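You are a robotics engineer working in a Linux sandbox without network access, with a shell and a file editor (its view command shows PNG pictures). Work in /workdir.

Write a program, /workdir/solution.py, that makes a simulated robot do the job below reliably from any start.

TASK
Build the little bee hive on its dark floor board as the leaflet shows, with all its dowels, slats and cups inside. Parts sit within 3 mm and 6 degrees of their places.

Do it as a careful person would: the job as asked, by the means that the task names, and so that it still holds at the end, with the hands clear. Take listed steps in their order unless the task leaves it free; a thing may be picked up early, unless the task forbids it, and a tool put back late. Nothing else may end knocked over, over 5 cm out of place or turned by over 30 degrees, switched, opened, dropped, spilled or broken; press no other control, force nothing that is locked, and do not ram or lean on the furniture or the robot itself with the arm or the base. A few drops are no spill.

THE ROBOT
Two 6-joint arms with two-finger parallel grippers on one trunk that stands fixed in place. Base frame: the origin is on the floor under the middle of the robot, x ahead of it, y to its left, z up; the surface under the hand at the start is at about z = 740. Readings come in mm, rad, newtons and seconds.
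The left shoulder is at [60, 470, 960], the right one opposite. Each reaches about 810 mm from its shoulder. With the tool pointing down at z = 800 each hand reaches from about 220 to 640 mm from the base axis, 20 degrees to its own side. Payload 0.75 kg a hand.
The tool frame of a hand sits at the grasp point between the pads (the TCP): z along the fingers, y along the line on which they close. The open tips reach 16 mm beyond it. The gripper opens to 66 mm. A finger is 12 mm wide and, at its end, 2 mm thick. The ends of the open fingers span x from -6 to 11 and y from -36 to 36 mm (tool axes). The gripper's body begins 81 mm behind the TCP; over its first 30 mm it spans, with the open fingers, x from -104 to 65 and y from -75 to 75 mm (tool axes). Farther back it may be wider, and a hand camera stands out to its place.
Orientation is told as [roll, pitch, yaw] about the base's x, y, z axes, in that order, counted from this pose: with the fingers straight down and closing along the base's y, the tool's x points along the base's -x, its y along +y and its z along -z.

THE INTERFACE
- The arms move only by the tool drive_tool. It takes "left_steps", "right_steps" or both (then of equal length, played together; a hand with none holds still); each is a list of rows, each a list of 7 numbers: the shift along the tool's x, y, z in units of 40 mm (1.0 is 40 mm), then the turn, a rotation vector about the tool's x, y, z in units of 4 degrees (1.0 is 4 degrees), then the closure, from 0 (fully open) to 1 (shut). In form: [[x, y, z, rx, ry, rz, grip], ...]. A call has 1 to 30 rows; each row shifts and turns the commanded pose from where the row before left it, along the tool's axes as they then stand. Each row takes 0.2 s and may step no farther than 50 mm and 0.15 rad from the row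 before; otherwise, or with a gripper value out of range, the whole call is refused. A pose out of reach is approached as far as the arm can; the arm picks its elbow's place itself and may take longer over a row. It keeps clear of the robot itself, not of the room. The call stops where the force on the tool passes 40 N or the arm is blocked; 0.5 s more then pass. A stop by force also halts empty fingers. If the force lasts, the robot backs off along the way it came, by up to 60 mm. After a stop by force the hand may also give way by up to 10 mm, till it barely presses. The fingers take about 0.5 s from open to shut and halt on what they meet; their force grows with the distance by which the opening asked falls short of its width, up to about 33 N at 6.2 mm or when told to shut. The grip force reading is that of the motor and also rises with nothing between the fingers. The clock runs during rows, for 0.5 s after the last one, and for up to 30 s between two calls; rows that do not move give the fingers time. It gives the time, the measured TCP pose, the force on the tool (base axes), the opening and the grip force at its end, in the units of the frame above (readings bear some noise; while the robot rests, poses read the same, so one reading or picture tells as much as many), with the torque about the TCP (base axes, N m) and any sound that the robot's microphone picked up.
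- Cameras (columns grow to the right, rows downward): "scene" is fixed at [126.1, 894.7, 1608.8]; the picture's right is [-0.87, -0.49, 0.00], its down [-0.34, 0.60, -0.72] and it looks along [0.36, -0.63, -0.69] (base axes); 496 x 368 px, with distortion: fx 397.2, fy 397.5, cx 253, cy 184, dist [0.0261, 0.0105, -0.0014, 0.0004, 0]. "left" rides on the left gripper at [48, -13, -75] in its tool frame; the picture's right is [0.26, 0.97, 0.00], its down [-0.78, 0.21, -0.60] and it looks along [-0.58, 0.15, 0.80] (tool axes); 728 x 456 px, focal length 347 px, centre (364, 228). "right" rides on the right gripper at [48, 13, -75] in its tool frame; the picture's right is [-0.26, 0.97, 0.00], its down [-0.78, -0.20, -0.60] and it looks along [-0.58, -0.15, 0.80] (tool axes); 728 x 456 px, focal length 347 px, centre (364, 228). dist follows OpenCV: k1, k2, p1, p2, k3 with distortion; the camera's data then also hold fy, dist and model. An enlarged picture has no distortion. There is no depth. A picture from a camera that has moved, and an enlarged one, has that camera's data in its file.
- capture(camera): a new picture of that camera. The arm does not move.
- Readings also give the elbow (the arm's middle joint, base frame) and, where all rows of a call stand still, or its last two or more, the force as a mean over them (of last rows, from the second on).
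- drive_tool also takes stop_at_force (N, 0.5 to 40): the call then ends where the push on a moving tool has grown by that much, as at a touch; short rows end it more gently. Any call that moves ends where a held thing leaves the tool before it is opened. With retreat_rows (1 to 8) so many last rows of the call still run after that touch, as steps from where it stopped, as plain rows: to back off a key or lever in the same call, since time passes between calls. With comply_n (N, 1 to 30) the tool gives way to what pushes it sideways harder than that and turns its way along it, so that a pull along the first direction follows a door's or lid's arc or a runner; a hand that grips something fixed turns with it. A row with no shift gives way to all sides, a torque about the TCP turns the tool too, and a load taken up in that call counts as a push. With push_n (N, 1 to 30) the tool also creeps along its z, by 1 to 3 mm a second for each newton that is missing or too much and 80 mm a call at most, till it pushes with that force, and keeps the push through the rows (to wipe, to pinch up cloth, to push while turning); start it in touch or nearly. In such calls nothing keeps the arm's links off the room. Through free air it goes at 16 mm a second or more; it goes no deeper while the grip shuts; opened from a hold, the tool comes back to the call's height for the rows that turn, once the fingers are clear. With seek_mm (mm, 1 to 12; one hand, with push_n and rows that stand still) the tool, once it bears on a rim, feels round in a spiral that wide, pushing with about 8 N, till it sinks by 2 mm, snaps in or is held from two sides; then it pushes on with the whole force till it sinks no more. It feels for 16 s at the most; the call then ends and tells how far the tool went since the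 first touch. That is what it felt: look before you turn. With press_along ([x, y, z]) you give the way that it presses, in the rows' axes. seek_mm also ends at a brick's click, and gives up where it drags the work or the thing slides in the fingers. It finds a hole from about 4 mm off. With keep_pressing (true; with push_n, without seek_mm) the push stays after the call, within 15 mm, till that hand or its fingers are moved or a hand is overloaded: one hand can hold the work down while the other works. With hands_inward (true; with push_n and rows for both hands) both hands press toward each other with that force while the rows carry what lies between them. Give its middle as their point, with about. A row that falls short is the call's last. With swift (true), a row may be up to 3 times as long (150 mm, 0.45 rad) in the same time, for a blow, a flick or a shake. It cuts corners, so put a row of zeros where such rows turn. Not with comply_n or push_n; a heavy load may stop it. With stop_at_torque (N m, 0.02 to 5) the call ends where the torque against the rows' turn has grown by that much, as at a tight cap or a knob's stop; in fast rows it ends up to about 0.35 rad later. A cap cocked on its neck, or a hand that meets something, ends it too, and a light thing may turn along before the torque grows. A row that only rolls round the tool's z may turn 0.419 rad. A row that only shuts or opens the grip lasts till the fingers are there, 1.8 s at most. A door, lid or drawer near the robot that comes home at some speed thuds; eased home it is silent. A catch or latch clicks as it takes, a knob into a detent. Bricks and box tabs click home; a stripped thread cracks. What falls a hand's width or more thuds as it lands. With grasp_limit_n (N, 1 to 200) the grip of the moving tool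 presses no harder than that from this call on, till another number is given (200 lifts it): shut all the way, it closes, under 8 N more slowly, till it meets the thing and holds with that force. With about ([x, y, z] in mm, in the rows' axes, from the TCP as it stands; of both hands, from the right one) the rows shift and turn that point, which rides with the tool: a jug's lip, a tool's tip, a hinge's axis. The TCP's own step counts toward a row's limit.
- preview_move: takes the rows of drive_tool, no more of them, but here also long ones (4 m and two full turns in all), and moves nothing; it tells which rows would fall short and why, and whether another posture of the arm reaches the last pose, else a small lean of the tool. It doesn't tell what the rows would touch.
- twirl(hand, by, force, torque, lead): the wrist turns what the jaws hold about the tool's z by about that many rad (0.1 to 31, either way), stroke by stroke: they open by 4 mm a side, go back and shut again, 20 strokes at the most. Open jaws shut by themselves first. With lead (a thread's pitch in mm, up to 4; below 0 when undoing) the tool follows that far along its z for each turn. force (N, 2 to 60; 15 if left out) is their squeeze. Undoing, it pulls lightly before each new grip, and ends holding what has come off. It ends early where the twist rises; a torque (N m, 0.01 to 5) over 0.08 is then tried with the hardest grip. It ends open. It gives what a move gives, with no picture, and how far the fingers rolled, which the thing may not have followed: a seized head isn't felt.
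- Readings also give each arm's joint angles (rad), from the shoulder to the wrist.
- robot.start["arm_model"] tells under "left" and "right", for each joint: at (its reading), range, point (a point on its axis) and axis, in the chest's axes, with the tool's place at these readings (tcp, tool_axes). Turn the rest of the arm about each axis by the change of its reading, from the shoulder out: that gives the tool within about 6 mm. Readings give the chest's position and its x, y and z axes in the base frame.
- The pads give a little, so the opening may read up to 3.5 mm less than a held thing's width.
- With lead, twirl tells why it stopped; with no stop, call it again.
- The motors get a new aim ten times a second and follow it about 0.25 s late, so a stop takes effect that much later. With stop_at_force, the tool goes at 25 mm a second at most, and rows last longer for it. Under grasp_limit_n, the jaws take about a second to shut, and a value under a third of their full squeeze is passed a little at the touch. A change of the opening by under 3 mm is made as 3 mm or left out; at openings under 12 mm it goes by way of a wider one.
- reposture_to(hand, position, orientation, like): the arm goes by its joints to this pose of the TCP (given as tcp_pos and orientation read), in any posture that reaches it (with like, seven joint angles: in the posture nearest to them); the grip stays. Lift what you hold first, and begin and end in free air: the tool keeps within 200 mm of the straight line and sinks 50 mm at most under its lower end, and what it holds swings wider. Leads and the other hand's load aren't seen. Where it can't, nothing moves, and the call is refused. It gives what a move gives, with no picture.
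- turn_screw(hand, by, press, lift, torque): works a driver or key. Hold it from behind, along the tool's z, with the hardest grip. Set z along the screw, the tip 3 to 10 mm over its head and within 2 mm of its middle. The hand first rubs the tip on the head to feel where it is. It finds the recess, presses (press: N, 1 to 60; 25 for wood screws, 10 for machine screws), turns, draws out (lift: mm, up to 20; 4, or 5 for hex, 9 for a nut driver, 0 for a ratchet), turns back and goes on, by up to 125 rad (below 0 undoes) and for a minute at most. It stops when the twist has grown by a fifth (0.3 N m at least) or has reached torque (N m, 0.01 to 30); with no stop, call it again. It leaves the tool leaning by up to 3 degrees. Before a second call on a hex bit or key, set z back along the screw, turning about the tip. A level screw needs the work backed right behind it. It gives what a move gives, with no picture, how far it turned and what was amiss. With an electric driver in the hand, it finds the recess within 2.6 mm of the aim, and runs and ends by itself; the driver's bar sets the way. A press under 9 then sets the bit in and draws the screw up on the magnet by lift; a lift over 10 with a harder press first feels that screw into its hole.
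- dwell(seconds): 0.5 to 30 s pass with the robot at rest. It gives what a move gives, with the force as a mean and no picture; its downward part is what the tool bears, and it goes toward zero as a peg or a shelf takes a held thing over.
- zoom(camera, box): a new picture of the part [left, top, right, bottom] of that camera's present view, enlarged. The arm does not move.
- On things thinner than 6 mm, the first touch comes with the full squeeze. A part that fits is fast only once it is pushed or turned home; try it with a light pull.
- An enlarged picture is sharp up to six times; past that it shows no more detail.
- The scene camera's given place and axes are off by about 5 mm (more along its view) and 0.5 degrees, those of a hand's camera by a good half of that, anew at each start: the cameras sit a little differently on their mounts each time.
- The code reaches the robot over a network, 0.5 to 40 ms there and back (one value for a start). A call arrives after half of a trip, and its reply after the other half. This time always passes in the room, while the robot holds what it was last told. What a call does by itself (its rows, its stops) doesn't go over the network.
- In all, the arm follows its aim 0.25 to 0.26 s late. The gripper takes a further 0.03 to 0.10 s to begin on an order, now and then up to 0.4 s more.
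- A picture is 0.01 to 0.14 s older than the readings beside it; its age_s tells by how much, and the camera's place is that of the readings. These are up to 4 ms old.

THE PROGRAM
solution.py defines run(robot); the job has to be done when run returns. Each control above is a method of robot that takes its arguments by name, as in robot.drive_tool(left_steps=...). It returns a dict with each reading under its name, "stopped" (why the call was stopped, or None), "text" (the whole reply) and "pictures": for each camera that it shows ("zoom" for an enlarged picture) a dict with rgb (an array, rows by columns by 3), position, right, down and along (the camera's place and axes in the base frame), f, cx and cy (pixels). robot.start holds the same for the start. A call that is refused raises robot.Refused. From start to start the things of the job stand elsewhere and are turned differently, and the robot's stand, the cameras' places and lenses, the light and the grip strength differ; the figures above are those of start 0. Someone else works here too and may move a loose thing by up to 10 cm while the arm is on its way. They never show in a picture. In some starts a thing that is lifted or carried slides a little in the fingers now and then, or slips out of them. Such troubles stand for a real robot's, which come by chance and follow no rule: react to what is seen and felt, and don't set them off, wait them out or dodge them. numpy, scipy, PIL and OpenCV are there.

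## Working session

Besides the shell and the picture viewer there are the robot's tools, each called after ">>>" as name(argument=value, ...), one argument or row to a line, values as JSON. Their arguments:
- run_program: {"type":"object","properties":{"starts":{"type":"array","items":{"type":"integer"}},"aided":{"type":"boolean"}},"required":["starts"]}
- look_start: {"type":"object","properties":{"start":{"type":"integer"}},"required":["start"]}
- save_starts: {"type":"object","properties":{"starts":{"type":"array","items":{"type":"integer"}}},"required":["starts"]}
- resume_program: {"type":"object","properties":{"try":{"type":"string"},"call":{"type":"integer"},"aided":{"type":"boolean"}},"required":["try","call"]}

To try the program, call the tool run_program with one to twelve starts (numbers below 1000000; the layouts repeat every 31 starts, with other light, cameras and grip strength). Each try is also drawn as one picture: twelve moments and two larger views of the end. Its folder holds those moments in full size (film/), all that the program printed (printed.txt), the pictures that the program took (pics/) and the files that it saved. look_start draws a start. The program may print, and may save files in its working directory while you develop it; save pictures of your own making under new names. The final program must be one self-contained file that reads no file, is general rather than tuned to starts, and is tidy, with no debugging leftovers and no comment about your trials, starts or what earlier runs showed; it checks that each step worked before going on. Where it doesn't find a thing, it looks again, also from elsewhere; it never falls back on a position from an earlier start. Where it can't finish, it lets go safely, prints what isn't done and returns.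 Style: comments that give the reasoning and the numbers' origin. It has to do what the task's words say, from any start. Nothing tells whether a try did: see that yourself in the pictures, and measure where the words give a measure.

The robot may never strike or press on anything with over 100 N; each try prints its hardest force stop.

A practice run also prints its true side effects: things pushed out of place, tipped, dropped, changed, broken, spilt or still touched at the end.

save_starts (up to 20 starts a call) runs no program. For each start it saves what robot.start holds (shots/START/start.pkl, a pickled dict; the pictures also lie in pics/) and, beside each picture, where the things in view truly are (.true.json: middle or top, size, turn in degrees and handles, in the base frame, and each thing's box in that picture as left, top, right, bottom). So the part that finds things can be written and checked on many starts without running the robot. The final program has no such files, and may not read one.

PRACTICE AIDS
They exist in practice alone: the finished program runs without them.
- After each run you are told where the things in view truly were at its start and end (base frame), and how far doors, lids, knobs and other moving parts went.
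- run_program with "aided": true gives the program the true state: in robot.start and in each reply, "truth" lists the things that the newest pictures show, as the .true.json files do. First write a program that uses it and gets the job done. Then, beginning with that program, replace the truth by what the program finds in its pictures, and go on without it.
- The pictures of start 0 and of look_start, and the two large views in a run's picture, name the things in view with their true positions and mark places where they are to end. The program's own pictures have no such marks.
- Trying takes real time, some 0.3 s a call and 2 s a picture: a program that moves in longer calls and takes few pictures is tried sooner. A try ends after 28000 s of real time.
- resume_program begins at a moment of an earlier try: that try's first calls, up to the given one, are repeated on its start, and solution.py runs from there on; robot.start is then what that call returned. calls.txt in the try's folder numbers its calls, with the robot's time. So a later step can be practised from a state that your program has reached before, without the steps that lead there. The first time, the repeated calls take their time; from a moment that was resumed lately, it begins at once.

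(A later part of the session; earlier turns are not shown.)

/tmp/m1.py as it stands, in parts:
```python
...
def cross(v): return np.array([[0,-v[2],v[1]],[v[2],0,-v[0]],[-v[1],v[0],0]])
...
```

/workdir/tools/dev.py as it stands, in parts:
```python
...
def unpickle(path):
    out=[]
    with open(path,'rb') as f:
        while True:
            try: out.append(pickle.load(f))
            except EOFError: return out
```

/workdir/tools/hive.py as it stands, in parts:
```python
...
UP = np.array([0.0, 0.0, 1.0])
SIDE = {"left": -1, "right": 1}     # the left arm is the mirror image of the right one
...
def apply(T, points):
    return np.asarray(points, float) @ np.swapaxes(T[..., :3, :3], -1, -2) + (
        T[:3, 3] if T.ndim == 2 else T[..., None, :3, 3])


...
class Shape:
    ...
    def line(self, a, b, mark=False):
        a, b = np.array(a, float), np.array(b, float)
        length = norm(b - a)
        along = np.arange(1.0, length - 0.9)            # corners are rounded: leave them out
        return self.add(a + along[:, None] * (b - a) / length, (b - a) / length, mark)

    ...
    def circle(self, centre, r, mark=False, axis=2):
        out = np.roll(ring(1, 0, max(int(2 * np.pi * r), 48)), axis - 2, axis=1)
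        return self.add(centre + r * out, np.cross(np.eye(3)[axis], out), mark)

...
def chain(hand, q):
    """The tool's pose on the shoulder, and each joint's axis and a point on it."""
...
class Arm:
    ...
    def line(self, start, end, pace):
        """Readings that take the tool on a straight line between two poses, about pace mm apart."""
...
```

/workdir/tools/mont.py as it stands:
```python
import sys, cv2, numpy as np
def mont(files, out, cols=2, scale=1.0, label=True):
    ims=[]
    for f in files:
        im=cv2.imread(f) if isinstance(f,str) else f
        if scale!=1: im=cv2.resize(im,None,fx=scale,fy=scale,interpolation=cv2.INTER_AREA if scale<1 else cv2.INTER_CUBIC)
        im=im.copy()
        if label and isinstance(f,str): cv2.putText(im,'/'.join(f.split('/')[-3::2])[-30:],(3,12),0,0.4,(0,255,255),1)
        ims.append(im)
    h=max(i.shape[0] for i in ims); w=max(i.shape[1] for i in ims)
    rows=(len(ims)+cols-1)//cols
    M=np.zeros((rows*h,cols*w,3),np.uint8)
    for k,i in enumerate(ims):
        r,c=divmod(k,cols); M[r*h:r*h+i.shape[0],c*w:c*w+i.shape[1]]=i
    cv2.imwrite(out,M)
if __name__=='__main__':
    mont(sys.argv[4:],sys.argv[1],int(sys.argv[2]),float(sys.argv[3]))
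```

```bash
cd /workdir; for s in 1 11 6 15 10 8; do echo "== $s"; grep -E 'CHECKPOINT (step|fail|surv)|Trouble|Error|REPLY' runs/016_start$s/log.txt | tail -4 | cut -c1-250; done; echo; grep -A75 'CHECKPOINT step 2' runs/016_start1/log.txt | grep -v -E 'slid|stir\?' | cut -c1-170
```

```text
== 1
173    REPLY stopped in row 5 (left hand): the force on the tool passed its limit at 47 N (the readings are from after the stop); the commanded pose is now the measured one left joints allow a turn about the tool's z of: [5.236, -0.698] | stops so fa
    raise Trouble("the %s arm was stopped: %s" % (self.hand, reply["stopped"]))
hive.Trouble: the left arm was stopped: stopped in row 5 (left hand): the force on the tool passed its limit at 47 N (the readings are from after the stop); the commanded pose is now the measured one
173 CHECKPOINT failed t=247 cpu=29
== 11
159 CHECKPOINT step 2 t=0 cpu=28
    raise Trouble("no hand can bring the %s to its place" % kind)
hive.Trouble: no hand can bring the plate to its place
222 CHECKPOINT failed t=0 cpu=30
== 6
140 CHECKPOINT step 2 t=0 cpu=28
    raise Trouble("the %s isn't in the hand" % part.kind)
hive.Trouble: the plate isn't in the hand
173 CHECKPOINT failed t=0 cpu=29
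== 15
491 CHECKPOINT step 11 t=0 cpu=54
    raise Trouble("the %s isn't where it was" % part.kind)
hive.Trouble: the honey isn't where it was
494 CHECKPOINT failed t=0 cpu=58
== 10
126 CHECKPOINT step 1 t=0 cpu=27
    raise Trouble("the %s isn't where it was" % part.kind)
hive.Trouble: the nest isn't where it was
128 CHECKPOINT failed t=0 cpu=31
== 8
437 CHECKPOINT step 11 t=0 cpu=42
    raise Trouble("the fingers missed the %s" % part.kind)
hive.Trouble: the fingers missed the honey
456 CHECKPOINT failed t=639 cpu=49

141 CHECKPOINT step 2 t=0 cpu=27
141 LEG plate left True tilt 20 [280.3 357.3 740.0] [420.3 114.1 791.3]
142 travel left 19 [-1.4 -2.0 -0.9 -0.4  0.4  0.2]
143   see hover ne88/31 fl88/62 tr95/262 pl76/148
145  near [-1.3 -1.2 -0.8 -0.1  0.1 -0.2]
146  down [-0.2 -0.0  0.2 -0.0  0.1  0.1]
147   see down tr94/232 pl88/246
147  down [ 0.4 -0.1  0.2  0.0  0.1 -0.2]
148  gap 4.0 [ 0.0 -0.4  0.0 -0.3  0.1 -0.3]
150   see lifted ne93/14 fl89/47 tr94/289 pl91/168
150 CHECKPOINT picked t=0 cpu=27
152 travel left 58 [ 5.2  2.8 11.1  0.6 -1.3  0.7]
153   see over ne88/262 fl98/24 tr97/34 pl87/169 do87/59 do90/57
153  over [ 5.8  3.1 57.1  0.4 -1.0  0.5] F [-0.5  0.7 10.3] gap 4.0
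156   see rim ne85/292 fl88/29 tr97/21 pl42/169 do90/59 do84/63
156   refit plate 90/157
156  rim [ 9.0  4.7 27.0  2.9  0.1 -0.4] F [-3.1  1.6 27.2] gap 4.2
157  rim [11.0 -1.1 26.7 -0.7 -2.6 -0.2] F [-5.5  4.7 32.7] gap 4.2
158  rim [11.5 -3.0 24.9 -1.2 -2.5 -0.1] F [-3.9  1.8 35.3] gap 4.2
159  rim [11.4 -4.3 22.2 -1.5 -2.2  0.0] F [-4.1  2.9 35.5] gap 4.2
161  swept [ 9.2 -7.0 42.7 -3.6 -5.4 -0.8] F [-5.5  3.1 23.6] gap 4.0
162  in [ 8.6 -5.9 42.2 -1.4 -1.6  0.8] F [-4.5  8.3 27.0] gap 4.0
166  stirred [ 8.6 -7.9 40.7 -1.8 -2.9 -0.9] F [ 2.2 -5.0 17.6] gap 4.0
166  in [ 8.6 -7.9 40.7 -1.8 -2.9 -0.9] F [ 2.2 -5.0 17.6] gap 4.0
167   see home ne80/264 fl88/33 pl38/104 do92/62 do84/70
167   refit plate 61/84
167  home 51.4 [ 8.9  0.6 49.3  5.5 -4.6  0.1] F [ 2.2 -5.0 17.6] gap 4.0
167  up [ 8.9  0.6 49.3  5.5 -4.6  0.1] F [ 2.2 -5.0 17.6] gap 4.0
171   see rim ne79/206 fl90/33 pl35/88 do92/59 do83/83
171   refit plate 88/65
171  rim [10.3  1.8 23.6  4.4 -2.6  2.1] F [ 1.1  1.2 34.5] gap 4.0
172  rim [ 9.2 -6.5 21.7 -2.6 -1.7  0.8] F [-5.1  9.0 36.8] gap 4.0
173    REPLY stopped in row 5 (left hand): the force on the tool passed its limit at 47 N (the readings are from after the stop); the commanded pose is now the measured o
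173 Traceback (most recent call last):
  File "solution.py", line 9, in run
    w.put_in(*step); checkpoint(w,'step %d'%k)
    ~~~~~~~~^^^^^^^
  File "/workdir/tools/hive.py", line 1625, in put_in
    elif self.place(part, leg.arm, parent, local, seat, lambda: parent.T[:3, :3]):
         ~~~~~~~~~~^^^^^^^^^^^^^^^^^^^^^^^^^^^^^^^^^^^^^^^^^^^^^^^^^^^^^^^^^^^^^^
  File "/workdir/tools/hive.py", line 1508, in place
    arm.approach(tool(*moves[0][:2], rim + 3, lean))
    ~~~~~~~~~~~~^^^^^^^^^^^^^^^^^^^^^^^^^^^^^^^^^^^^
  File "/workdir/tools/hive.py", line 992, in approach
    self.fly(q - np.array([1, 1, 0.6, 0.25, 0])[:, None] * step, 0.7)
    ~~~~~~~~^^^^^^^^^^^^^^^^^^^^^^^^^^^^^^^^^^^^^^^^^^^^^^^^^^^^^^^^^
  File "/workdir/tools/hive.py", line 958, in fly
    self.follow(path)
    ~~~~~~~~~~~^^^^^^
  File "/workdir/tools/hive.py", line 948, in follow
    self.drive(aims)
    ~~~~~~~~~~^^^^^^
  File "/workdir/tools/hive.py", line 936, in drive
    raise Trouble("the %s arm was stopped: %s" % (self.hand, reply["stopped"]))
hive.Trouble: the left arm was stopped: stopped in row 5 (left hand): the force on the tool passed its limit at 47 N (the readings are from after the stop); the commanded

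173 CHECKPOINT failed t=247 cpu=29
```

```bash
cd /workdir && cat > tools/lg.sh <<'E'
#!/bin/bash
# lg.sh run from to
awk -v a=$2 -v b=$3 '$1+0>=a && $1+0<=b' runs/$1/log.txt | grep -v -E 'slid|stir\?|CHECKPOINT picked|  see |travel' | sed -E 's/ gap [0-9.]+$//; s/ +/ /g; s/\[ /[/g; s/-0\.0/0/g; s/ 0\.0/ 0/g' | cut -c1-150
E
chmod +x tools/lg.sh; tools/lg.sh 016_start15 69 345 | grep -v -E ' (near|down|gap|over) '
```

```text
82 rim [1.3 -1.8 0.5 0 0 -0.1] F [-0.2 0.2 1.0]
83 rim [-0.9 -0.7 -2.0 -0.2 -0.3 0.2] F [1.1 -0.2 1.3]
84 swept [-1.7 -0.3 10.3 -0.1 0 0] F [1.0 -0.4 2.6]
85 in [-1.9 -0.4 6.0 -0.1 0.1 0.1] F [1.8 0.5 2.0]
85 in [-1.9 -0.4 6.0 -0.1 0.1 0.1] F [1.8 0.5 2.0]
86 home [-1.8 -0.5 -1.0 -0.1 0.2 0.1] F [-0.3 -1.5 3.1]
87 home -0.9 [-1.8 -0.4 -0.9 0 0.1 0.1] F [-0.3 -1.5 3.1]
91 refit dowel 78/75
91 as left 0.78 [-1.4 0.3 0.4 -0.5 -0.3 0.1] F [-0.3 0.1 -2.2]
91 refit dowel 77/72
91 as seated 0.77 [-0.5 0.2 -0.6 0 0 0] F [-0.3 0.1 -2.2]
91 CHECKPOINT step 0 t=0 cpu=25
91 LEG dowel left True tilt 20 [319.5 361.6 740.0] [504.2 35.7 757.4]
107 rim [0.1 0.1 0.4 0.1 0.2 0.3] F [1.2 1.0 1.2]
108 swept [-1.4 -0.4 11.4 0.2 0.3 0.2] F [1.4 0.2 4.2]
109 in [-1.2 0.6 7.0 0.1 0.3 0.2] F [1.7 -1.1 1.6]
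109 in [-1.2 0.6 7.0 0.1 0.3 0.2] F [1.7 -1.1 1.6]
110 home [-1.3 0.6 -0.9 0 0.3 0.2] F [-0.8 1.4 4.5]
111 home -0.7 [-1.4 0.9 -0.7 -0.1 0.2 0.3] F [-0.8 1.4 4.5]
115 refit dowel 73/74
115 as left 0.73 [-0.8 0.7 0.8 -1.1 -1.4 0.3] F [-0.6 0.4 -2.1]
115 refit dowel 71/71
115 as seated 0.71 [-0.4 0.4 -0.6 -0.1 0 0] F [-0.6 0.4 -2.1]
115 CHECKPOINT step 1 t=0 cpu=26
115 LEG nest left True tilt 35 [571.0 182.7 739.9] [549.1 -34.1 770.0]
129 rim [-5.8 -2.3 -1.8 0.4 0.3 -0.4] F [0.1 -0.1 -1.5]
130 rim [-0.4 0.3 -2.5 0 0.3 0.1] F [0.0 -1.0 -1.8]
131 swept [-2.3 2.1 9.5 0.4 0.8 0] F [-1.9 0.7 -1.4]
132 in [-1.6 2.1 6.0 0.5 0.9 -0.1] F [-2.9 1.1 -1.4]
132 in [-1.6 2.1 6.0 0.5 0.9 -0.1] F [-2.9 1.1 -1.4]
133 home [0.2 1.0 -0.3 0.2 0.4 0] F [0.1 0.7 3.5]
134 home 0.5 [0.3 1.0 0.4 -0.1 0 0] F [0.1 0.7 3.5]
138 refit nest 87/393
138 as left 0.87 [0.1 0.7 0.2 -0.1 -0.1 0] F [0.6 1.4 -2.0]
138 refit nest 87/391
138 as seated 0.87 [0.1 0.4 0 -0.1 -0.1 0] F [0.6 1.4 -2.0]
138 CHECKPOINT step 2 t=0 cpu=27
138 LEG plate right True tilt 20 [380.8 25.0 740.0] [466.1 -33.5 790.9]
155 rim [1.5 -0.7 0.7 0.2 0 -0.4] F [-0.3 0 1.2]
156 rim [1.2 0.5 -0.5 0.1 -0.3 -0.1] F [-1.8 -1.8 1.2]
157 rim [-0.4 -1.1 0.4 0 0.2 -0.3] F [0.1 0.2 1.2]
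158 rim [1.1 0.4 0.5 0.1 -0.1 0.1] F [0.4 0.3 0.1]
160 swept [0.5 -0.2 21.9 -3.5 -2.6 0.3] F [4.9 5.3 -0.8]
161 in [-2.2 -2.8 19.6 -0.5 0.4 0.1] F [-2.7 -2.9 0.7]
161 in [-2.2 -2.8 19.6 -0.5 0.4 0.1] F [-2.7 -2.9 0.7]
162 home [-1.5 -2.0 15.9 -0.4 0.3 0.1] F [1.3 0.5 5.0]
163 home 16.3 [-0.6 -1.4 16.2 -0.1 0.1 0.1] F [1.3 0.5 5.0]
167 refit plate 70/168
167 as left 0.70 [-0.5 -2.3 7.1 1.3 -2.1 0.2] F [-0.7 -1.1 -2.5]
167 refit plate 80/154
167 as seated 0.80 [-1.2 -1.0 -0.1 0.1 -0.1 0.3] F [-0.7 -1.1 -2.5]
167 CHECKPOINT step 3 t=0 cpu=29
167 LEG slat right True tilt 41 [406.0 -237.7 752.0] [548.9 2.4 821.0]
186 rim [1.6 2.2 1.2 0.3 -0.3 0] F [1.6 1.5 1.4]
187 rim [0.4 -0.3 -0.4 0.1 0 0] F [-1.2 -2.3 1.2]
188 swept [-0.8 -0.5 6.3 6.0 1.8 0] F [-1.1 -2.1 3.5]
189 in [1.2 -1.1 5.5 0 0.3 -0.3] F [-3.9 -6.3 2.4]
189 in [1.2 -1.1 5.5 0 0.3 -0.3] F [-3.9 -6.3 2.4]
190 home [1.9 0.5 -0.6 0.2 -0.1 -0.3] F [2.0 2.3 5.3]
191 home -0.4 [2.0 0 -0.9 0.2 -0.4 -0.1] F [2.0 2.3 5.3]
195 refit slat 95/99
195 as left 0.95 [2.0 -0.3 -1.2 1.4 -0.9 -0.2] F [-0.1 -0.3 -2.0]
195 refit slat 91/99
195 as seated 0.91 [0.0 -0.3 -0.9 0.1 -0.1 -0.4] F [-0.1 -0.3 -2.0]
195 CHECKPOINT step 4 t=0 cpu=30
195 LEG slat right True tilt 41 [409.6 -279.5 751.9] [548.6 -33.7 821.1]
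210 rim [1.7 -0.9 0.8 -0.1 -0.4 0.4] F [-1.0 -0.9 0.4]
211 rim [1.1 1.1 2.8 -0.1 -0.3 -0.2] F [1.0 1.0 1.9]
212 rim [0.5 1.1 1.3 0.5 -0.2 -0.1] F [-0.3 -1.1 1.0]
213 rim [0.2 0.1 1.7 0.1 -0.2 0] F [1.1 1.4 0.5]
214 swept [-1.2 -2.0 4.1 5.8 1.9 -0.7] F [-3.9 -5.8 1.4]
215 in [-0.9 -2.5 0.7 -0.6 0.5 -0.5] F [-4.6 -7.0 1.2]
215 in [-0.9 -2.5 0.7 -0.6 0.5 -0.5] F [-4.6 -7.0 1.2]
216 home [0.2 -1.3 -0.7 -0.4 -0.2 -0.2] F [-0.1 0.7 8.9]
217 home -0.3 [1.2 -0.3 -0.7 -0.1 -0.3 0.1] F [-0.1 0.7 8.9]
221 refit slat 91/92
221 as left 0.91 [1.2 -0.2 -1.4 1.3 -0.7 0] F [-0.8 -1.0 -2.4]
221 refit slat 87/91
221 as seated 0.87 [0 -0.1 -0.8 0.1 0 -0.2] F [-0.8 -1.0 -2.4]
221 CHECKPOINT step 5 t=0 cpu=31
221 LEG slat right True tilt -20 [413.7 -321.5 751.9] [548.3 -69.7 821.2]
240 rim [1.4 -0.9 -0.3 -0.1 0 -0.2] F [-1.3 -1.1 1.2]
241 rim [1.4 -0.5 1.1 0.1 -0.2 -0.1] F [0.3 1.0 1.0]
242 rim [-0.6 0.4 1.6 -0.1 -0.3 0] F [0.2 0.3 0.5]
243 swept [-1.4 -0.4 3.2 5.3 1.8 -0.1] F [-5.3 -4.2 0]
244 in [-1.5 -1.3 0.3 -0.6 0.6 -0.3] F [-5.9 -6.4 1.0]
244 in [-1.5 -1.3 0.3 -0.6 0.6 -0.3] F [-5.9 -6.4 1.0]
245 home [0.0 -0.1 -1.2 -0.5 0 0.1] F [-3.6 -3.3 4.4]
246 home -0.6 [0.3 0.3 -1.3 -0.5 0.5 0.1] F [-3.6 -3.3 4.4]
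250 refit slat 88/185
250 as left 0.88 [0.2 0.7 -0.7 4.0 3.5 0.6] F [-0.5 -0.6 -3.0]
250 refit slat 78/165
250 as seated 0.78 [0 0.3 -0.4 0.1 0 0.1] F [-0.5 -0.6 -3.0]
250 LEG slat right True tilt 28 [548.4 -69.2 820.5] [548.2 -70.0 821.1]
266 rim [-0.6 -0.8 -0.7 0 0.4 -0.1] F [0.2 0.3 1.4]
267 swept [-1.7 -1.2 8.1 5.5 1.7 0] F [-5.5 -5.1 0.4]
268 in [0.6 -1.3 6.3 -0.1 0 -0.3] F [-4.9 -6.0 2.0]
268 in [0.6 -1.3 6.3 -0.1 0 -0.3] F [-4.9 -6.0 2.0]
269 home [1.8 -0.1 3.5 -0.2 -0.7 0.1] F [-0.3 0 9.6]
270 home 6.6 [1.7 0.3 3.4 0.1 -2.6 0] F [-0.3 0 9.6]
270 up [1.7 0.3 3.4 0.1 -2.6 0] F [-0.3 0 9.6]
274 rim [-0.7 0.6 -1.7 0.5 0 0.1] F [1.4 0.2 1.0]
275 swept [-1.0 -1.3 5.9 5.4 1.7 0] F [-7.0 -6.8 1.6]
276 in [-1.5 -1.2 1.6 -0.2 0.2 0] F [-6.3 -7.0 1.5]
276 in [-1.5 -1.2 1.6 -0.2 0.2 0] F [-6.3 -7.0 1.5]
277 home [-1.5 -1.2 -1.1 -0.4 0 -0.1] F [0.5 -1.0 5.4]
278 home -0.3 [-2.5 -0.1 -0.9 0 0.5 -0.2] F [0.5 -1.0 5.4]
282 refit slat 95/121
282 as left 0.95 [-3.2 0.5 3.5 -4.8 1.3 -0.1] F [-0.2 -0.2 -2.6]
282 refit slat 79/108
282 as seated 0.79 [0 0.1 0 0 0 0.2] F [-0.2 -0.2 -2.6]
282 LEG slat right True tilt 35 [545.0 -69.6 824.6] [548.2 -70.1 821.1]
297 rim [-0.4 0.5 -1.8 -0.2 0 0.1] F [-2.1 -3.2 1.4]
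298 swept [-0.6 3.6 8.4 -5.9 1.7 0] F [3.9 7.5 2.8]
299 in [-1.7 1.7 4.6 0.5 0.4 -0.1] F [5.9 5.3 2.2]
299 in [-1.7 1.7 4.6 0.5 0.4 -0.1] F [5.9 5.3 2.2]
300 home [-0.8 2.0 4.7 0.7 -0.2 -0.2] F [-0.2 0.3 7.1]
301 home 7.7 [-2.6 1.1 4.8 0.7 2.4 -0.5] F [-0.2 0.3 7.1]
301 up [-2.6 1.1 4.8 0.7 2.4 -0.5] F [-0.2 0.3 7.1]
305 rim [-0.4 -0.4 -1.4 0.1 0.6 -0.2] F [-0.6 -1.0 1.0]
306 swept [-1.8 1.9 5.0 -6.1 1.8 0.2] F [6.1 7.9 0.2]
307 in [-1.2 1.9 4.3 0.1 0 0] F [5.8 6.8 3.4]
307 in [-1.2 1.9 4.3 0.1 0 0] F [5.8 6.8 3.4]
308 home [-0.6 2.1 4.1 0.4 -0.6 -0.1] F [-2.0 0.1 10.3]
309 home 8.0 [-2.6 1.1 4.4 0.4 2.9 -0.5] F [-2.0 0.1 10.3]
309 up [-2.6 1.1 4.4 0.4 2.9 -0.5] F [-2.0 0.1 10.3]
313 rim [-1.6 -2.0 -2.3 0.3 0.7 -0.1] F [-0.1 0.4 0.8]
314 rim [-0.4 -1.8 -3.9 -0.4 0.3 0.4] F [-1.2 -1.6 1.3]
315 rim [0.5 -0.2 -0.4 -0.1 -0.1 0] F [0.5 -1.2 2.1]
316 swept [-3.1 -0.2 4.2 -6.2 -0.3 0] F [4.5 4.6 -1.3]
317 in [-2.9 -0.3 -0.1 0 0.9 -0.2] F [5.7 6.1 -1.8]
317 in [-2.9 -0.3 -0.1 0 0.9 -0.2] F [5.7 6.1 -1.8]
318 home [-2.6 -0.7 -0.4 -0.1 0.5 -0.3] F [-3.9 -2.3 6.5]
319 home -0.3 [-2.6 -1.0 -0.6 -0.3 0.2 -0.3] F [-3.9 -2.3 6.5]
323 refit slat 87/97
323 as left 0.87 [-2.7 -0.4 -1.0 1.2 -0.1 -0.3] F [-0.3 0 -3.0]
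323 refit slat 86/96
323 as seated 0.86 [0.0 -0.3 -0.3 0 0 -0.3] F [-0.3 0 -3.0]
323 CHECKPOINT step 6 t=0 cpu=37
323 LEG dowel right True tilt 20 [324.2 43.6 740.0] [503.2 -103.9 817.7]
344 rim [1.1 2.8 2.0 0.2 -0.1 0] F [1.6 1.3 0.9]
345 rim [1.6 1.3 3.0 0.3 -0.1 0] F [0.0 0.5 1.0]
```

```bash
cd /workdir && tools/lg.sh 016_start15 346 500 | grep -v -E ' (near|down|gap|over|in|refit) ' | head -60; echo; tail -45 runs/016_start8/log.txt | grep -v -E '^  |slid' | cut -c1-140
```

```text
346 rim [1.6 0.7 1.7 0.5 -0.1 -0.1] F [0.5 0.5 1.7]
347 rim [0.8 0.9 2.1 -0.1 -0.5 0.1] F [1.1 1.4 1.9]
348 swept [-0.9 0.1 11.7 -0.1 0 0.1] F [0.5 -1.0 3.9]
350 home [-2.4 -1.0 -1.2 -0.1 0.2 0.1] F [-0.3 -0.5 6.6]
351 home -0.9 [-1.1 -0.2 -1.0 -0.2 -0.1 0.3] F [-0.3 -0.5 6.6]
355 as left 0.77 [-1.2 0 0.3 -0.1 -0.8 0.4] F [0.2 -0.3 -2.2]
355 as seated 0.75 [-0.5 -0.1 -0.6 0 -0.1 0] F [0.2 -0.3 -2.2]
355 CHECKPOINT step 7 t=0 cpu=39
355 LEG dowel left True tilt 20 [342.0 157.5 740.0] [503.8 36.2 817.7]
371 rim [-3.9 -1.4 -1.3 -0.6 0.3 0.2] F [1.6 -0.5 1.1]
372 rim [-1.6 1.0 -2.4 0.1 0.1 0] F [1.2 -1.0 1.9]
373 rim [1.1 0.6 -0.6 0.2 0.2 -0.1] F [-0.5 0.4 1.2]
374 rim [0.9 -0.6 0.7 -0.1 0.1 -0.1] F [0.5 -1.3 2.3]
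375 swept [-0.7 1.1 10.6 0.5 0 -0.3] F [0.6 -0.7 4.6]
377 home [-1.1 1.0 -1.2 0.5 -0.1 -0.3] F [0.8 2.4 4.2]
378 home -0.7 [-0.6 0.5 -0.7 -0.7 -0.8 -0.4] F [0.8 2.4 4.2]
382 as left 0.75 [-0.8 0.6 0.3 -2.6 -1.3 -0.4] F [-0.5 0.1 -2.0]
382 as seated 0.69 [-0.5 0.7 -1.1 -0.1 0 0] F [-0.5 0.1 -2.0]
382 CHECKPOINT step 8 t=0 cpu=41
382 LEG brood left False tilt 10 [607.8 420.5 740.0] [331.5 -39.7 740.0]
399 rim [2.9 3.1 0.1 0.7 -0.6 -0.3] F [0.2 -0.5 -0.7]
400 rim [1.1 4.1 -1.4 0.3 -0.3 -0.2] F [0.3 1.2 -0.4]
401 rim [-2.1 0.2 -2.0 0.4 0.1 -0.2] F [-2.5 3.3 1.5]
402 swept [-1.2 -0.6 0.1 0 0.2 -0.1] F [1.6 -2.5 8.4]
406 as left 0.88 [-0.4 -1.1 0.5 -0.2 0 -0.5] F [0.1 0.7 -2.9]
406 LEG brood right True tilt 20 [331.2 -40.9 740.5] [548.4 -34.3 830.3]
425 rim [2.1 3.3 0.2 0.3 0 0] F [0.2 1.2 -0.4]
426 rim [2.0 3.2 2.1 0.6 -0.6 0.1] F [0.9 1.1 -0.4]
427 rim [2.9 0.4 2.6 0.1 -0.4 -0.2] F [1.5 1.2 -0.2]
428 rim [-0.1 2.8 1.5 0.1 -0.1 0.1] F [1.0 -0.1 -1.0]
429 swept [-2.8 -1.6 7.3 -0.5 0.4 0.2] F [4.1 3.9 0]
431 home [-2.2 -0.7 -0.1 -0.2 0.1 0.3] F [2.5 1.5 6.4]
432 home 0.9 [-1.6 -1.2 0.8 -0.1 0 0.2] F [2.5 1.5 6.4]
436 as left 0.82 [-1.3 -0.2 0.2 -0.1 0.1 0.1] F [-0.5 -0.4 -2.2]
436 as seated 0.82 [-1.0 0.2 0 0 0 0.2] F [-0.5 -0.4 -2.2]
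436 CHECKPOINT step 9 t=0 cpu=51
436 LEG dowel left True tilt 46 [352.9 274.2 740.0] [502.1 -104.0 867.9]
452 rim [-2.7 -2.0 2.2 -0.1 0.1 -0.3] F [1.8 -1.3 2.5]
453 rim [2.1 -1.5 1.5 -0.2 -0.1 0.1] F [0.5 -0.5 1.6]
454 rim [-1.1 -3.8 2.3 -0.3 0 0] F [1.0 -0.9 1.6]
455 rim [0.8 -2.3 4.0 -0.4 -0.5 -0.1] F [1.3 -1.3 1.3]
456 swept [-0.6 -0.8 12.1 0.2 0.1 0] F [-0.4 2.4 4.3]
459 home [-0.5 0.3 -0.8 0.3 0.2 0] F [1.4 -2.0 6.5]
460 home -0.8 [-0.1 -0.2 -0.8 -0.2 -0.3 0.1] F [1.4 -2.0 6.5]
464 as left 0.75 [0.1 -0.1 -0.3 -1.4 -0.9 0] F [-0.3 1.7 -2.1]
464 as seated 0.73 [0 0.3 -0.5 -0.1 0 0] F [-0.3 1.7 -2.1]
464 CHECKPOINT step 10 t=0 cpu=53
464 LEG dowel left True tilt 20 [354.0 363.6 740.0] [502.1 35.2 868.1]
482 rim [3.3 3.0 0.4 0.1 -0.6 0.5] F [1.1 -0.4 2.7]
483 rim [1.1 -0.2 0.9 0.1 -0.1 0.2] F [-0.6 0.6 1.9]
484 swept [-1.1 1.3 7.7 0.6 0.2 -0.2] F [3.6 -2.6 2.3]
486 home [-0.8 0.5 -1.6 0.3 0.1 -0.3] F [3.0 -0.5 9.5]
487 home -0.6 [-0.7 -0.1 -0.7 -0.8 -0.2 -0.4] F [3.0 -0.5 9.5]
491 as left 0.68 [-0.9 0 0.4 -2.9 0 -0.4] F [0.5 0.3 -2.5]
491 as seated 0.62 [-0.5 0.4 -0.7 -0.1 0 0] F [0.5 0.3 -2.5]
491 CHECKPOINT step 11 t=0 cpu=54
491 LEG honey right False tilt 10 [605.0 -315.9 740.1] [331.5 -39.7 740.0]
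494 Traceback (most recent call last):
494 CHECKPOINT failed t=0 cpu=58

428   see rim ne77/50 br75/198 sl80/61 sl96/73 sl90/72 do80/79
428  rim [ 0.5  2.4  1.2 -0.0 -0.2  0.3] F [1.1 0.2 1.1] gap 8.4
429  rim [-0.1  0.6 -0.9  0.1 -0.2  0.2] F [ 0.2 -0.3  1.8] gap 8.4
430  swept [-1.2  0.6  9.7  0.3  0.4  0.1] F [ 1.7 -0.4  2.0] gap 8.4
431  in [-1.2  0.2  6.2  0.4  0.6 -0.0] F [1.0 0.4 2.3] gap 8.4
431  stir? [-1.2  0.2  6.2  0.4  0.6 -0.0] F [1.0 0.4 2.3] gap 8.4
431  in [-1.2  0.2  6.2  0.4  0.6 -0.0] F [1.0 0.4 2.3] gap 8.4
432  home [-0.9  0.3 -1.0  0.4  0.4 -0.0] F [-0.2  1.8  4.5] gap 8.4
433   see home ne76/39 br81/220 sl71/41 sl94/67 sl93/57 do86/36
433  home -0.8 [-0.5  0.2 -0.9  0.4 -0.0 -0.1] F [-0.2  1.8  4.5] gap 8.4
437   see after ne82/40 br72/172 sl77/67 sl98/64 sl88/70
437   refit dowel 63/74
437  as left 0.63 [-0.3  0.6 -0.4 -0.1 -0.1 -0.1] F [-0.4 -0.1 -1.6] gap 24.3
437   refit dowel 63/74
437  as seated 0.63 [-0.3  0.5 -0.4 -0.0 -0.0  0.0] F [-0.4 -0.1 -1.6] gap 24.3
437 CHECKPOINT step 11 t=0 cpu=42
437 LEG honey right False tilt 35 [577.6  -6.0 740.1] [283.7 175.6 740.0]
438 travel left 16 [-1.9  5.3 -3.0  0.0 -0.2  1.0]
440 travel right 25 [-2.8  7.8 11.5  0.9 -0.2  0.3]
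441   see hover ne84/86 br81/71 ho89/260 fl94/121 tr92/32 pl11/9
443  near [-4.1 10.8  9.6  1.2 -0.7  0.8]
444  near [-1.5  4.7  2.8  0.5 -0.4  0.3]
445  near [-1.6  1.6  2.0  0.0  0.0  0.3]
446  down [-1.9 -0.6 -3.6 -0.5  0.5 -0.1]
447   see down ne82/38 br98/39 ho84/232 fl95/40
447  down [-2.2 -0.9 -4.3 -0.4  0.6 -0.2]
450  down [ 1.4  1.0  4.2  0.3 -0.1 -0.4]
450  down [ 1.4  1.0  4.2  0.3 -0.1 -0.4]
453  down [-2.6 -2.7 -3.4 -0.5  0.5 -0.1]
453  down [-2.6 -2.7 -3.4 -0.5  0.5 -0.1]
456  gap 0.0 [ 1.1  2.8 31.5  0.2 -0.4  0.2]
456 Traceback (most recent call last):
hive.Trouble: the fingers missed the honey

456 CHECKPOINT failed t=639 cpu=49
```

```bash
cd /workdir && tools/lg.sh 016_start11 160 230 | grep -v -E ' (near|down|in) ' | head -50;  tools/lg.sh 016_start8 140 330 | grep -E 'LEG|swept|home [-0-9]|as '
```

```text
172 gap 4.1 [0.7 0.4 -0.4 -0.2 0 0.1]
176 over [4.5 0.6 57.9 -0.3 -0.7 -0.1] F [1.7 -0.6 10.1]
179 refit plate 85/143
179 rim [9.8 1.8 28.8 2.6 -0.8 0.3] F [-1.0 0.8 20.3]
180 rim [11.6 -5.7 26.6 -1.8 -2.5 0.3] F [-3.3 5.9 21.9]
181 rim [11.7 -6.9 25.1 -1.9 -2.4 0.2] F [-1.8 4.2 24.4]
182 rim [10.8 -8.1 23.0 -2.3 -2.1 -0.1] F [-1.4 1.6 25.6]
184 swept [7.5 -5.8 44.1 -4.2 -4.4 -0.1] F [-6.4 8.6 22.3]
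189 stirred [-6.1 6.6 10.6 1.6 0.7 -0.2] F [5.8 -5.9 0]
190 home [-5.9 5.7 10.0 1.6 0.5 -0.1] F [-4.3 4.6 17.9]
191 refit plate 86/150
191 home 27.6 [-5.0 6.9 26.8 2.3 -1.8 0] F [-4.3 4.6 17.9]
191 up [-5.0 6.9 26.8 2.3 -1.8 0] F [-4.3 4.6 17.9]
195 rim [-5.9 8.0 -18.7 1.9 1.0 -0.1] F [-0.6 -1.0 2.5]
196 rim [-5.4 6.2 -13.5 1.4 0.9 0.2] F [-0.3 -1.5 1.6]
197 rim [-1.6 0.7 -2.7 0.3 0.3 -0.3] F [-0.2 0 9.9]
198 rim [-0.5 2.5 -2.6 0.3 0.2 0.1] F [-4.2 3.9 5.3]
200 swept [0.2 0.9 27.8 -2.6 -2.6 0.2] F [-5.4 9.5 7.3]
205 stirred [0.7 -4.4 27.7 -0.5 -0.6 0.2] F [5.9 -5.3 4.8]
206 home 28.3 [0.5 -3.5 27.9 1.0 -0.5 0.1] F [5.9 -5.3 4.8]
206 up [0.5 -3.5 27.9 1.0 -0.5 0.1] F [5.9 -5.3 4.8]
210 rim [-1.6 0.2 -1.5 0.3 0.1 0.1] F [-2.7 2.5 7.2]
211 rim [-0.3 0.9 -1.5 0.2 0 -0.1] F [-1.8 2.2 6.4]
213 swept [1.0 -0.8 28.6 -3.1 -2.9 0.3] F [-3.6 6.2 8.0]
217 home [-7.5 -2.7 9.4 0.3 0.5 0] F [-2.2 2.0 2.2]
218 home 9.7 [-8.0 -2.6 9.4 0.7 0.5 -0.2] F [-2.2 2.0 2.2]
222 refit plate 41/178
222 as left 00 [-8.0 -2.6 9.6 0.7 0.5 -0.1] F [0.6 0.7 -2.7]
222 refit plate 36/169
222 as seated 00 [0.0 0 0 0 0 0] F [0.6 0.7 -2.7]
222 Traceback (most recent call last):
222 CHECKPOINT failed t=0 cpu=30
141 as left 0.80 [-0.3 0.6 0.3 -0.1 0 0.1] F [-1.1 0.3 -2.2]
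141 as seated 0.80 [-0.1 0.5 0.2 0 0 0.1] F [-1.1 0.3 -2.2]
141 LEG plate left True tilt 10 [334.1 240.9 739.9] [417.8 217.3 791.1]
163 swept [1.1 0.7 24.5 -3.0 -2.9 0.1] F [-2.2 2.6 0.9]
166 home 19.3 [0.8 -1.1 18.9 -1.1 -0.2 -0.3] F [-0.6 1.6 9.2]
170 as left 0.57 [0.7 -1.1 13.9 -2.0 -0.3 0.3] F [0.0 -0.5 -3.3]
170 as seated 0.70 [0.5 0 0.1 0.1 0 -0.1] F [0.0 -0.5 -3.3]
170 LEG slat left True tilt 10 [362.1 38.1 752.0] [500.9 253.5 821.1]
193 swept [-0.1 0.7 10.0 -6.2 1.5 0] F [0.5 -0.6 -3.2]
196 home 6.8 [0.9 -0.6 6.3 -0.1 0.5 -0.1] F [-0.4 1.2 11.6]
201 swept [-1.2 0.6 8.5 -5.9 1.7 -0.2] F [1.6 -1.3 -1.6]
205 home 1.0 [0.4 0.4 0.6 0 -0.3 0.4] F [1.1 -0.3 4.3]
209 as left 0.99 [0.2 -0.2 -0.6 0.3 -0.6 0.3] F [-0.1 0.5 -2.6]
209 as seated 0.99 [0.0 -0.3 -0.4 0 0 0.3] F [-0.1 0.5 -2.6]
209 LEG slat left True tilt 20 [364.3 -3.3 752.0] [501.1 217.5 821.2]
228 swept [-0.9 -0.1 6.3 -6.2 1.8 0.4] F [-2.3 1.2 -0.3]
231 home 1.1 [-0.1 -0.6 0.4 0.2 0.6 0.5] F [-0.7 1.2 5.8]
235 as left 0.98 [-0.3 -0.3 -0.2 1.6 -0.4 0.2] F [-1.0 0.5 -2.8]
235 as seated 0.95 [0.0 -0.4 -0.3 0.1 0 0.2] F [-1.0 0.5 -2.8]
235 LEG slat left True tilt 20 [366.7 -45.1 751.9] [501.1 181.6 821.2]
261 swept [-1.4 0.8 8.3 -6.0 1.6 0.1] F [-2.4 1.6 1.3]
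264 home 7.1 [0.8 -0.5 6.0 0 0.9 -0.1] F [-2.5 3.4 8.9]
272 swept [0.4 0 9.8 -6.0 1.3 0.1] F [-3.2 2.6 3.4]
275 home 8.1 [1.3 -0.4 6.4 0 1.4 0] F [-1.7 2.4 11.9]
280 swept [-4.0 0.6 9.1 -5.9 -0.8 0] F [-3.9 3.9 3.7]
286 home 8.9 [0.4 0 7.1 0.2 1.5 -0.1] F [5.8 -5.3 1.9]
291 swept [-0.5 1.6 11.0 5.9 -1.0 0.4] F [2.5 -2.5 1.8]
296 home 3.7 [0.8 -0.1 2.1 0.3 -1.3 -0.3] F [2.0 -0.5 7.4]
301 as left 0.80 [0.6 -0.8 9.7 1.3 -0.6 0] F [-0.5 -0.6 -2.6]
301 as seated 0.77 [-0.2 -0.5 0.9 0 0.1 0] F [-0.5 -0.6 -2.6]
301 LEG dowel left True tilt 20 [620.3 606.6 740.0] [456.1 147.3 817.5]
319 swept [-2.3 0.8 9.0 0.2 0.4 0.1] F [0.1 -1.4 2.2]
322 home -1.1 [-1.3 0.3 -1.2 0.2 0.1 0.1] F [-0.3 -1.5 8.3]
326 as left 0.73 [-0.8 0.3 -0.1 0.3 -0.3 0.1] F [-0.2 -0.4 -2.8]
326 as seated 0.72 [-0.4 0.2 -0.6 0 0 0] F [-0.2 -0.4 -2.8]
326 LEG dowel left True tilt 20 [304.0 416.3 740.0] [456.0 287.4 817.5]
```

```bash
cd /workdir && cat > tools/plot2.py <<'E'
import numpy as np, cv2
def panels(items,out,cols=3,w=420,h=260):
    ims=[]
    for title,series in items:
        im=np.full((h,w,3),255,np.uint8); X=np.concatenate([s[0] for s in series]); Y=np.concatenate([s[1] for s in series])
        x0,x1=np.percentile(X,[0,100]); y0,y1=np.percentile(Y,[0.5,99.5]); x1+=1e-6; m=.1*(y1-y0)+1e-6; y0-=m; y1+=m
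        f=lambda x,y:(int(35+(x-x0)/(x1-x0)*(w-45)),int(h-18-(y-y0)/(y1-y0)*(h-36)))
        cv2.line(im,f(x0,0),f(x1,0),(200,200,200),1)
        for s,c in zip(series,[(0,0,220),(220,0,0),(0,150,0),(0,140,255),(160,0,160),(90,90,90)]*3):
            for x,y in zip(*s[:2]): cv2.circle(im,f(x,y),1,c,-1)
        for v in np.linspace(y0,y1,5): cv2.putText(im,'%.2f'%v,(0,f(x0,v)[1]+3),0,.33,(0,0,0),1)
        for v in np.linspace(x0,x1,5): cv2.putText(im,'%.2f'%v,(f(v,0)[0]-14,h-4),0,.33,(0,0,0),1)
        cv2.putText(im,title,(40,12),0,.42,(0,0,0),1); ims.append(im)
    while len(ims)%cols: ims.append(ims[0]*0+255)
    cv2.imwrite(out,np.vstack([np.hstack(ims[i:i+cols]) for i in range(0,len(ims),cols)]))
E
cat > tools/lagdata.py <<'E'
import sys; sys.path.insert(0,'/workdir/tools')
from dev import *
from plot2 import panels
def torques(hand,q,load,at):
    T,axes,points=chain(hand,q)
    ms=[(1,1,points[2]),(2,1,points[3]),(2,1,points[2]),(5,1,points[3]),(5,1,points[3]+100*T[:3,2]),(5,1,points[3]+100*T[:3,0])]
    tq=lambda last,kg,p:(np.cross(p-points,-9.81e-3*kg*UP)*axes).sum(1)*(np.arange(6)<=last)
    own=tq(1,.8,.68*points[2])+tq(2,.73,.38*points[2]+.62*points[3])+tq(5,.77,apply(T,(-8,0,-135)))
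    return own,(tq(5,load,apply(T,at)) if load else np.zeros(6))
def load(run):
    M=unpickle('/workdir/runs/%s/moves.pkl'%run); prev={}
    for m in M:
        p=prev.get(m['hand']); m['q0']=p['q'] if p else m['path'][0]; m['aim0']=p['aims'][-1] if p else m['aims'][0]; prev[m['hand']]=m
        m['own'],m['ld']=torques(m['hand'],m['q'],m['load'],m['at']); m['lag']=np.degrees(m['q']-m['aims'][-1])
        A=np.vstack([m['aim0'],m['aims']]); m['last']=np.degrees(A[-1]-A[-2]); m['last3']=np.degrees(A[-1]-A[-4:][0])
        P=np.vstack([m['q0'],m['path']]); m['p3']=np.degrees(P[-1]-P[-4:][0])
    return [m for m in M if m['push']==0 and abs(m['force'][2])<6.5]
if __name__=='__main__':
    M=load(sys.argv[1]); items=[]
    for h in SIDE:
        for j in range(6):
            S=[]
            for w in (1,-1):
                for ld in (0,1):
                    K=[m for m in M if m['hand']==h and m['way'][j]==w and m['p3'][j]*w>.7 and (m['load']>0)==ld]
                    S.append((np.array([(m['own']+m['ld'])[j] if j else m['q'][0] for m in K]),np.array([m['lag'][j] for m in K])))
            items.append(('%s joint %d: lag vs torque'%(h,j),S))
    panels(items,'/workdir/view/a.png')
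E
python3 tools/lagdata.py 016_start15
```

```text
(no output)
```

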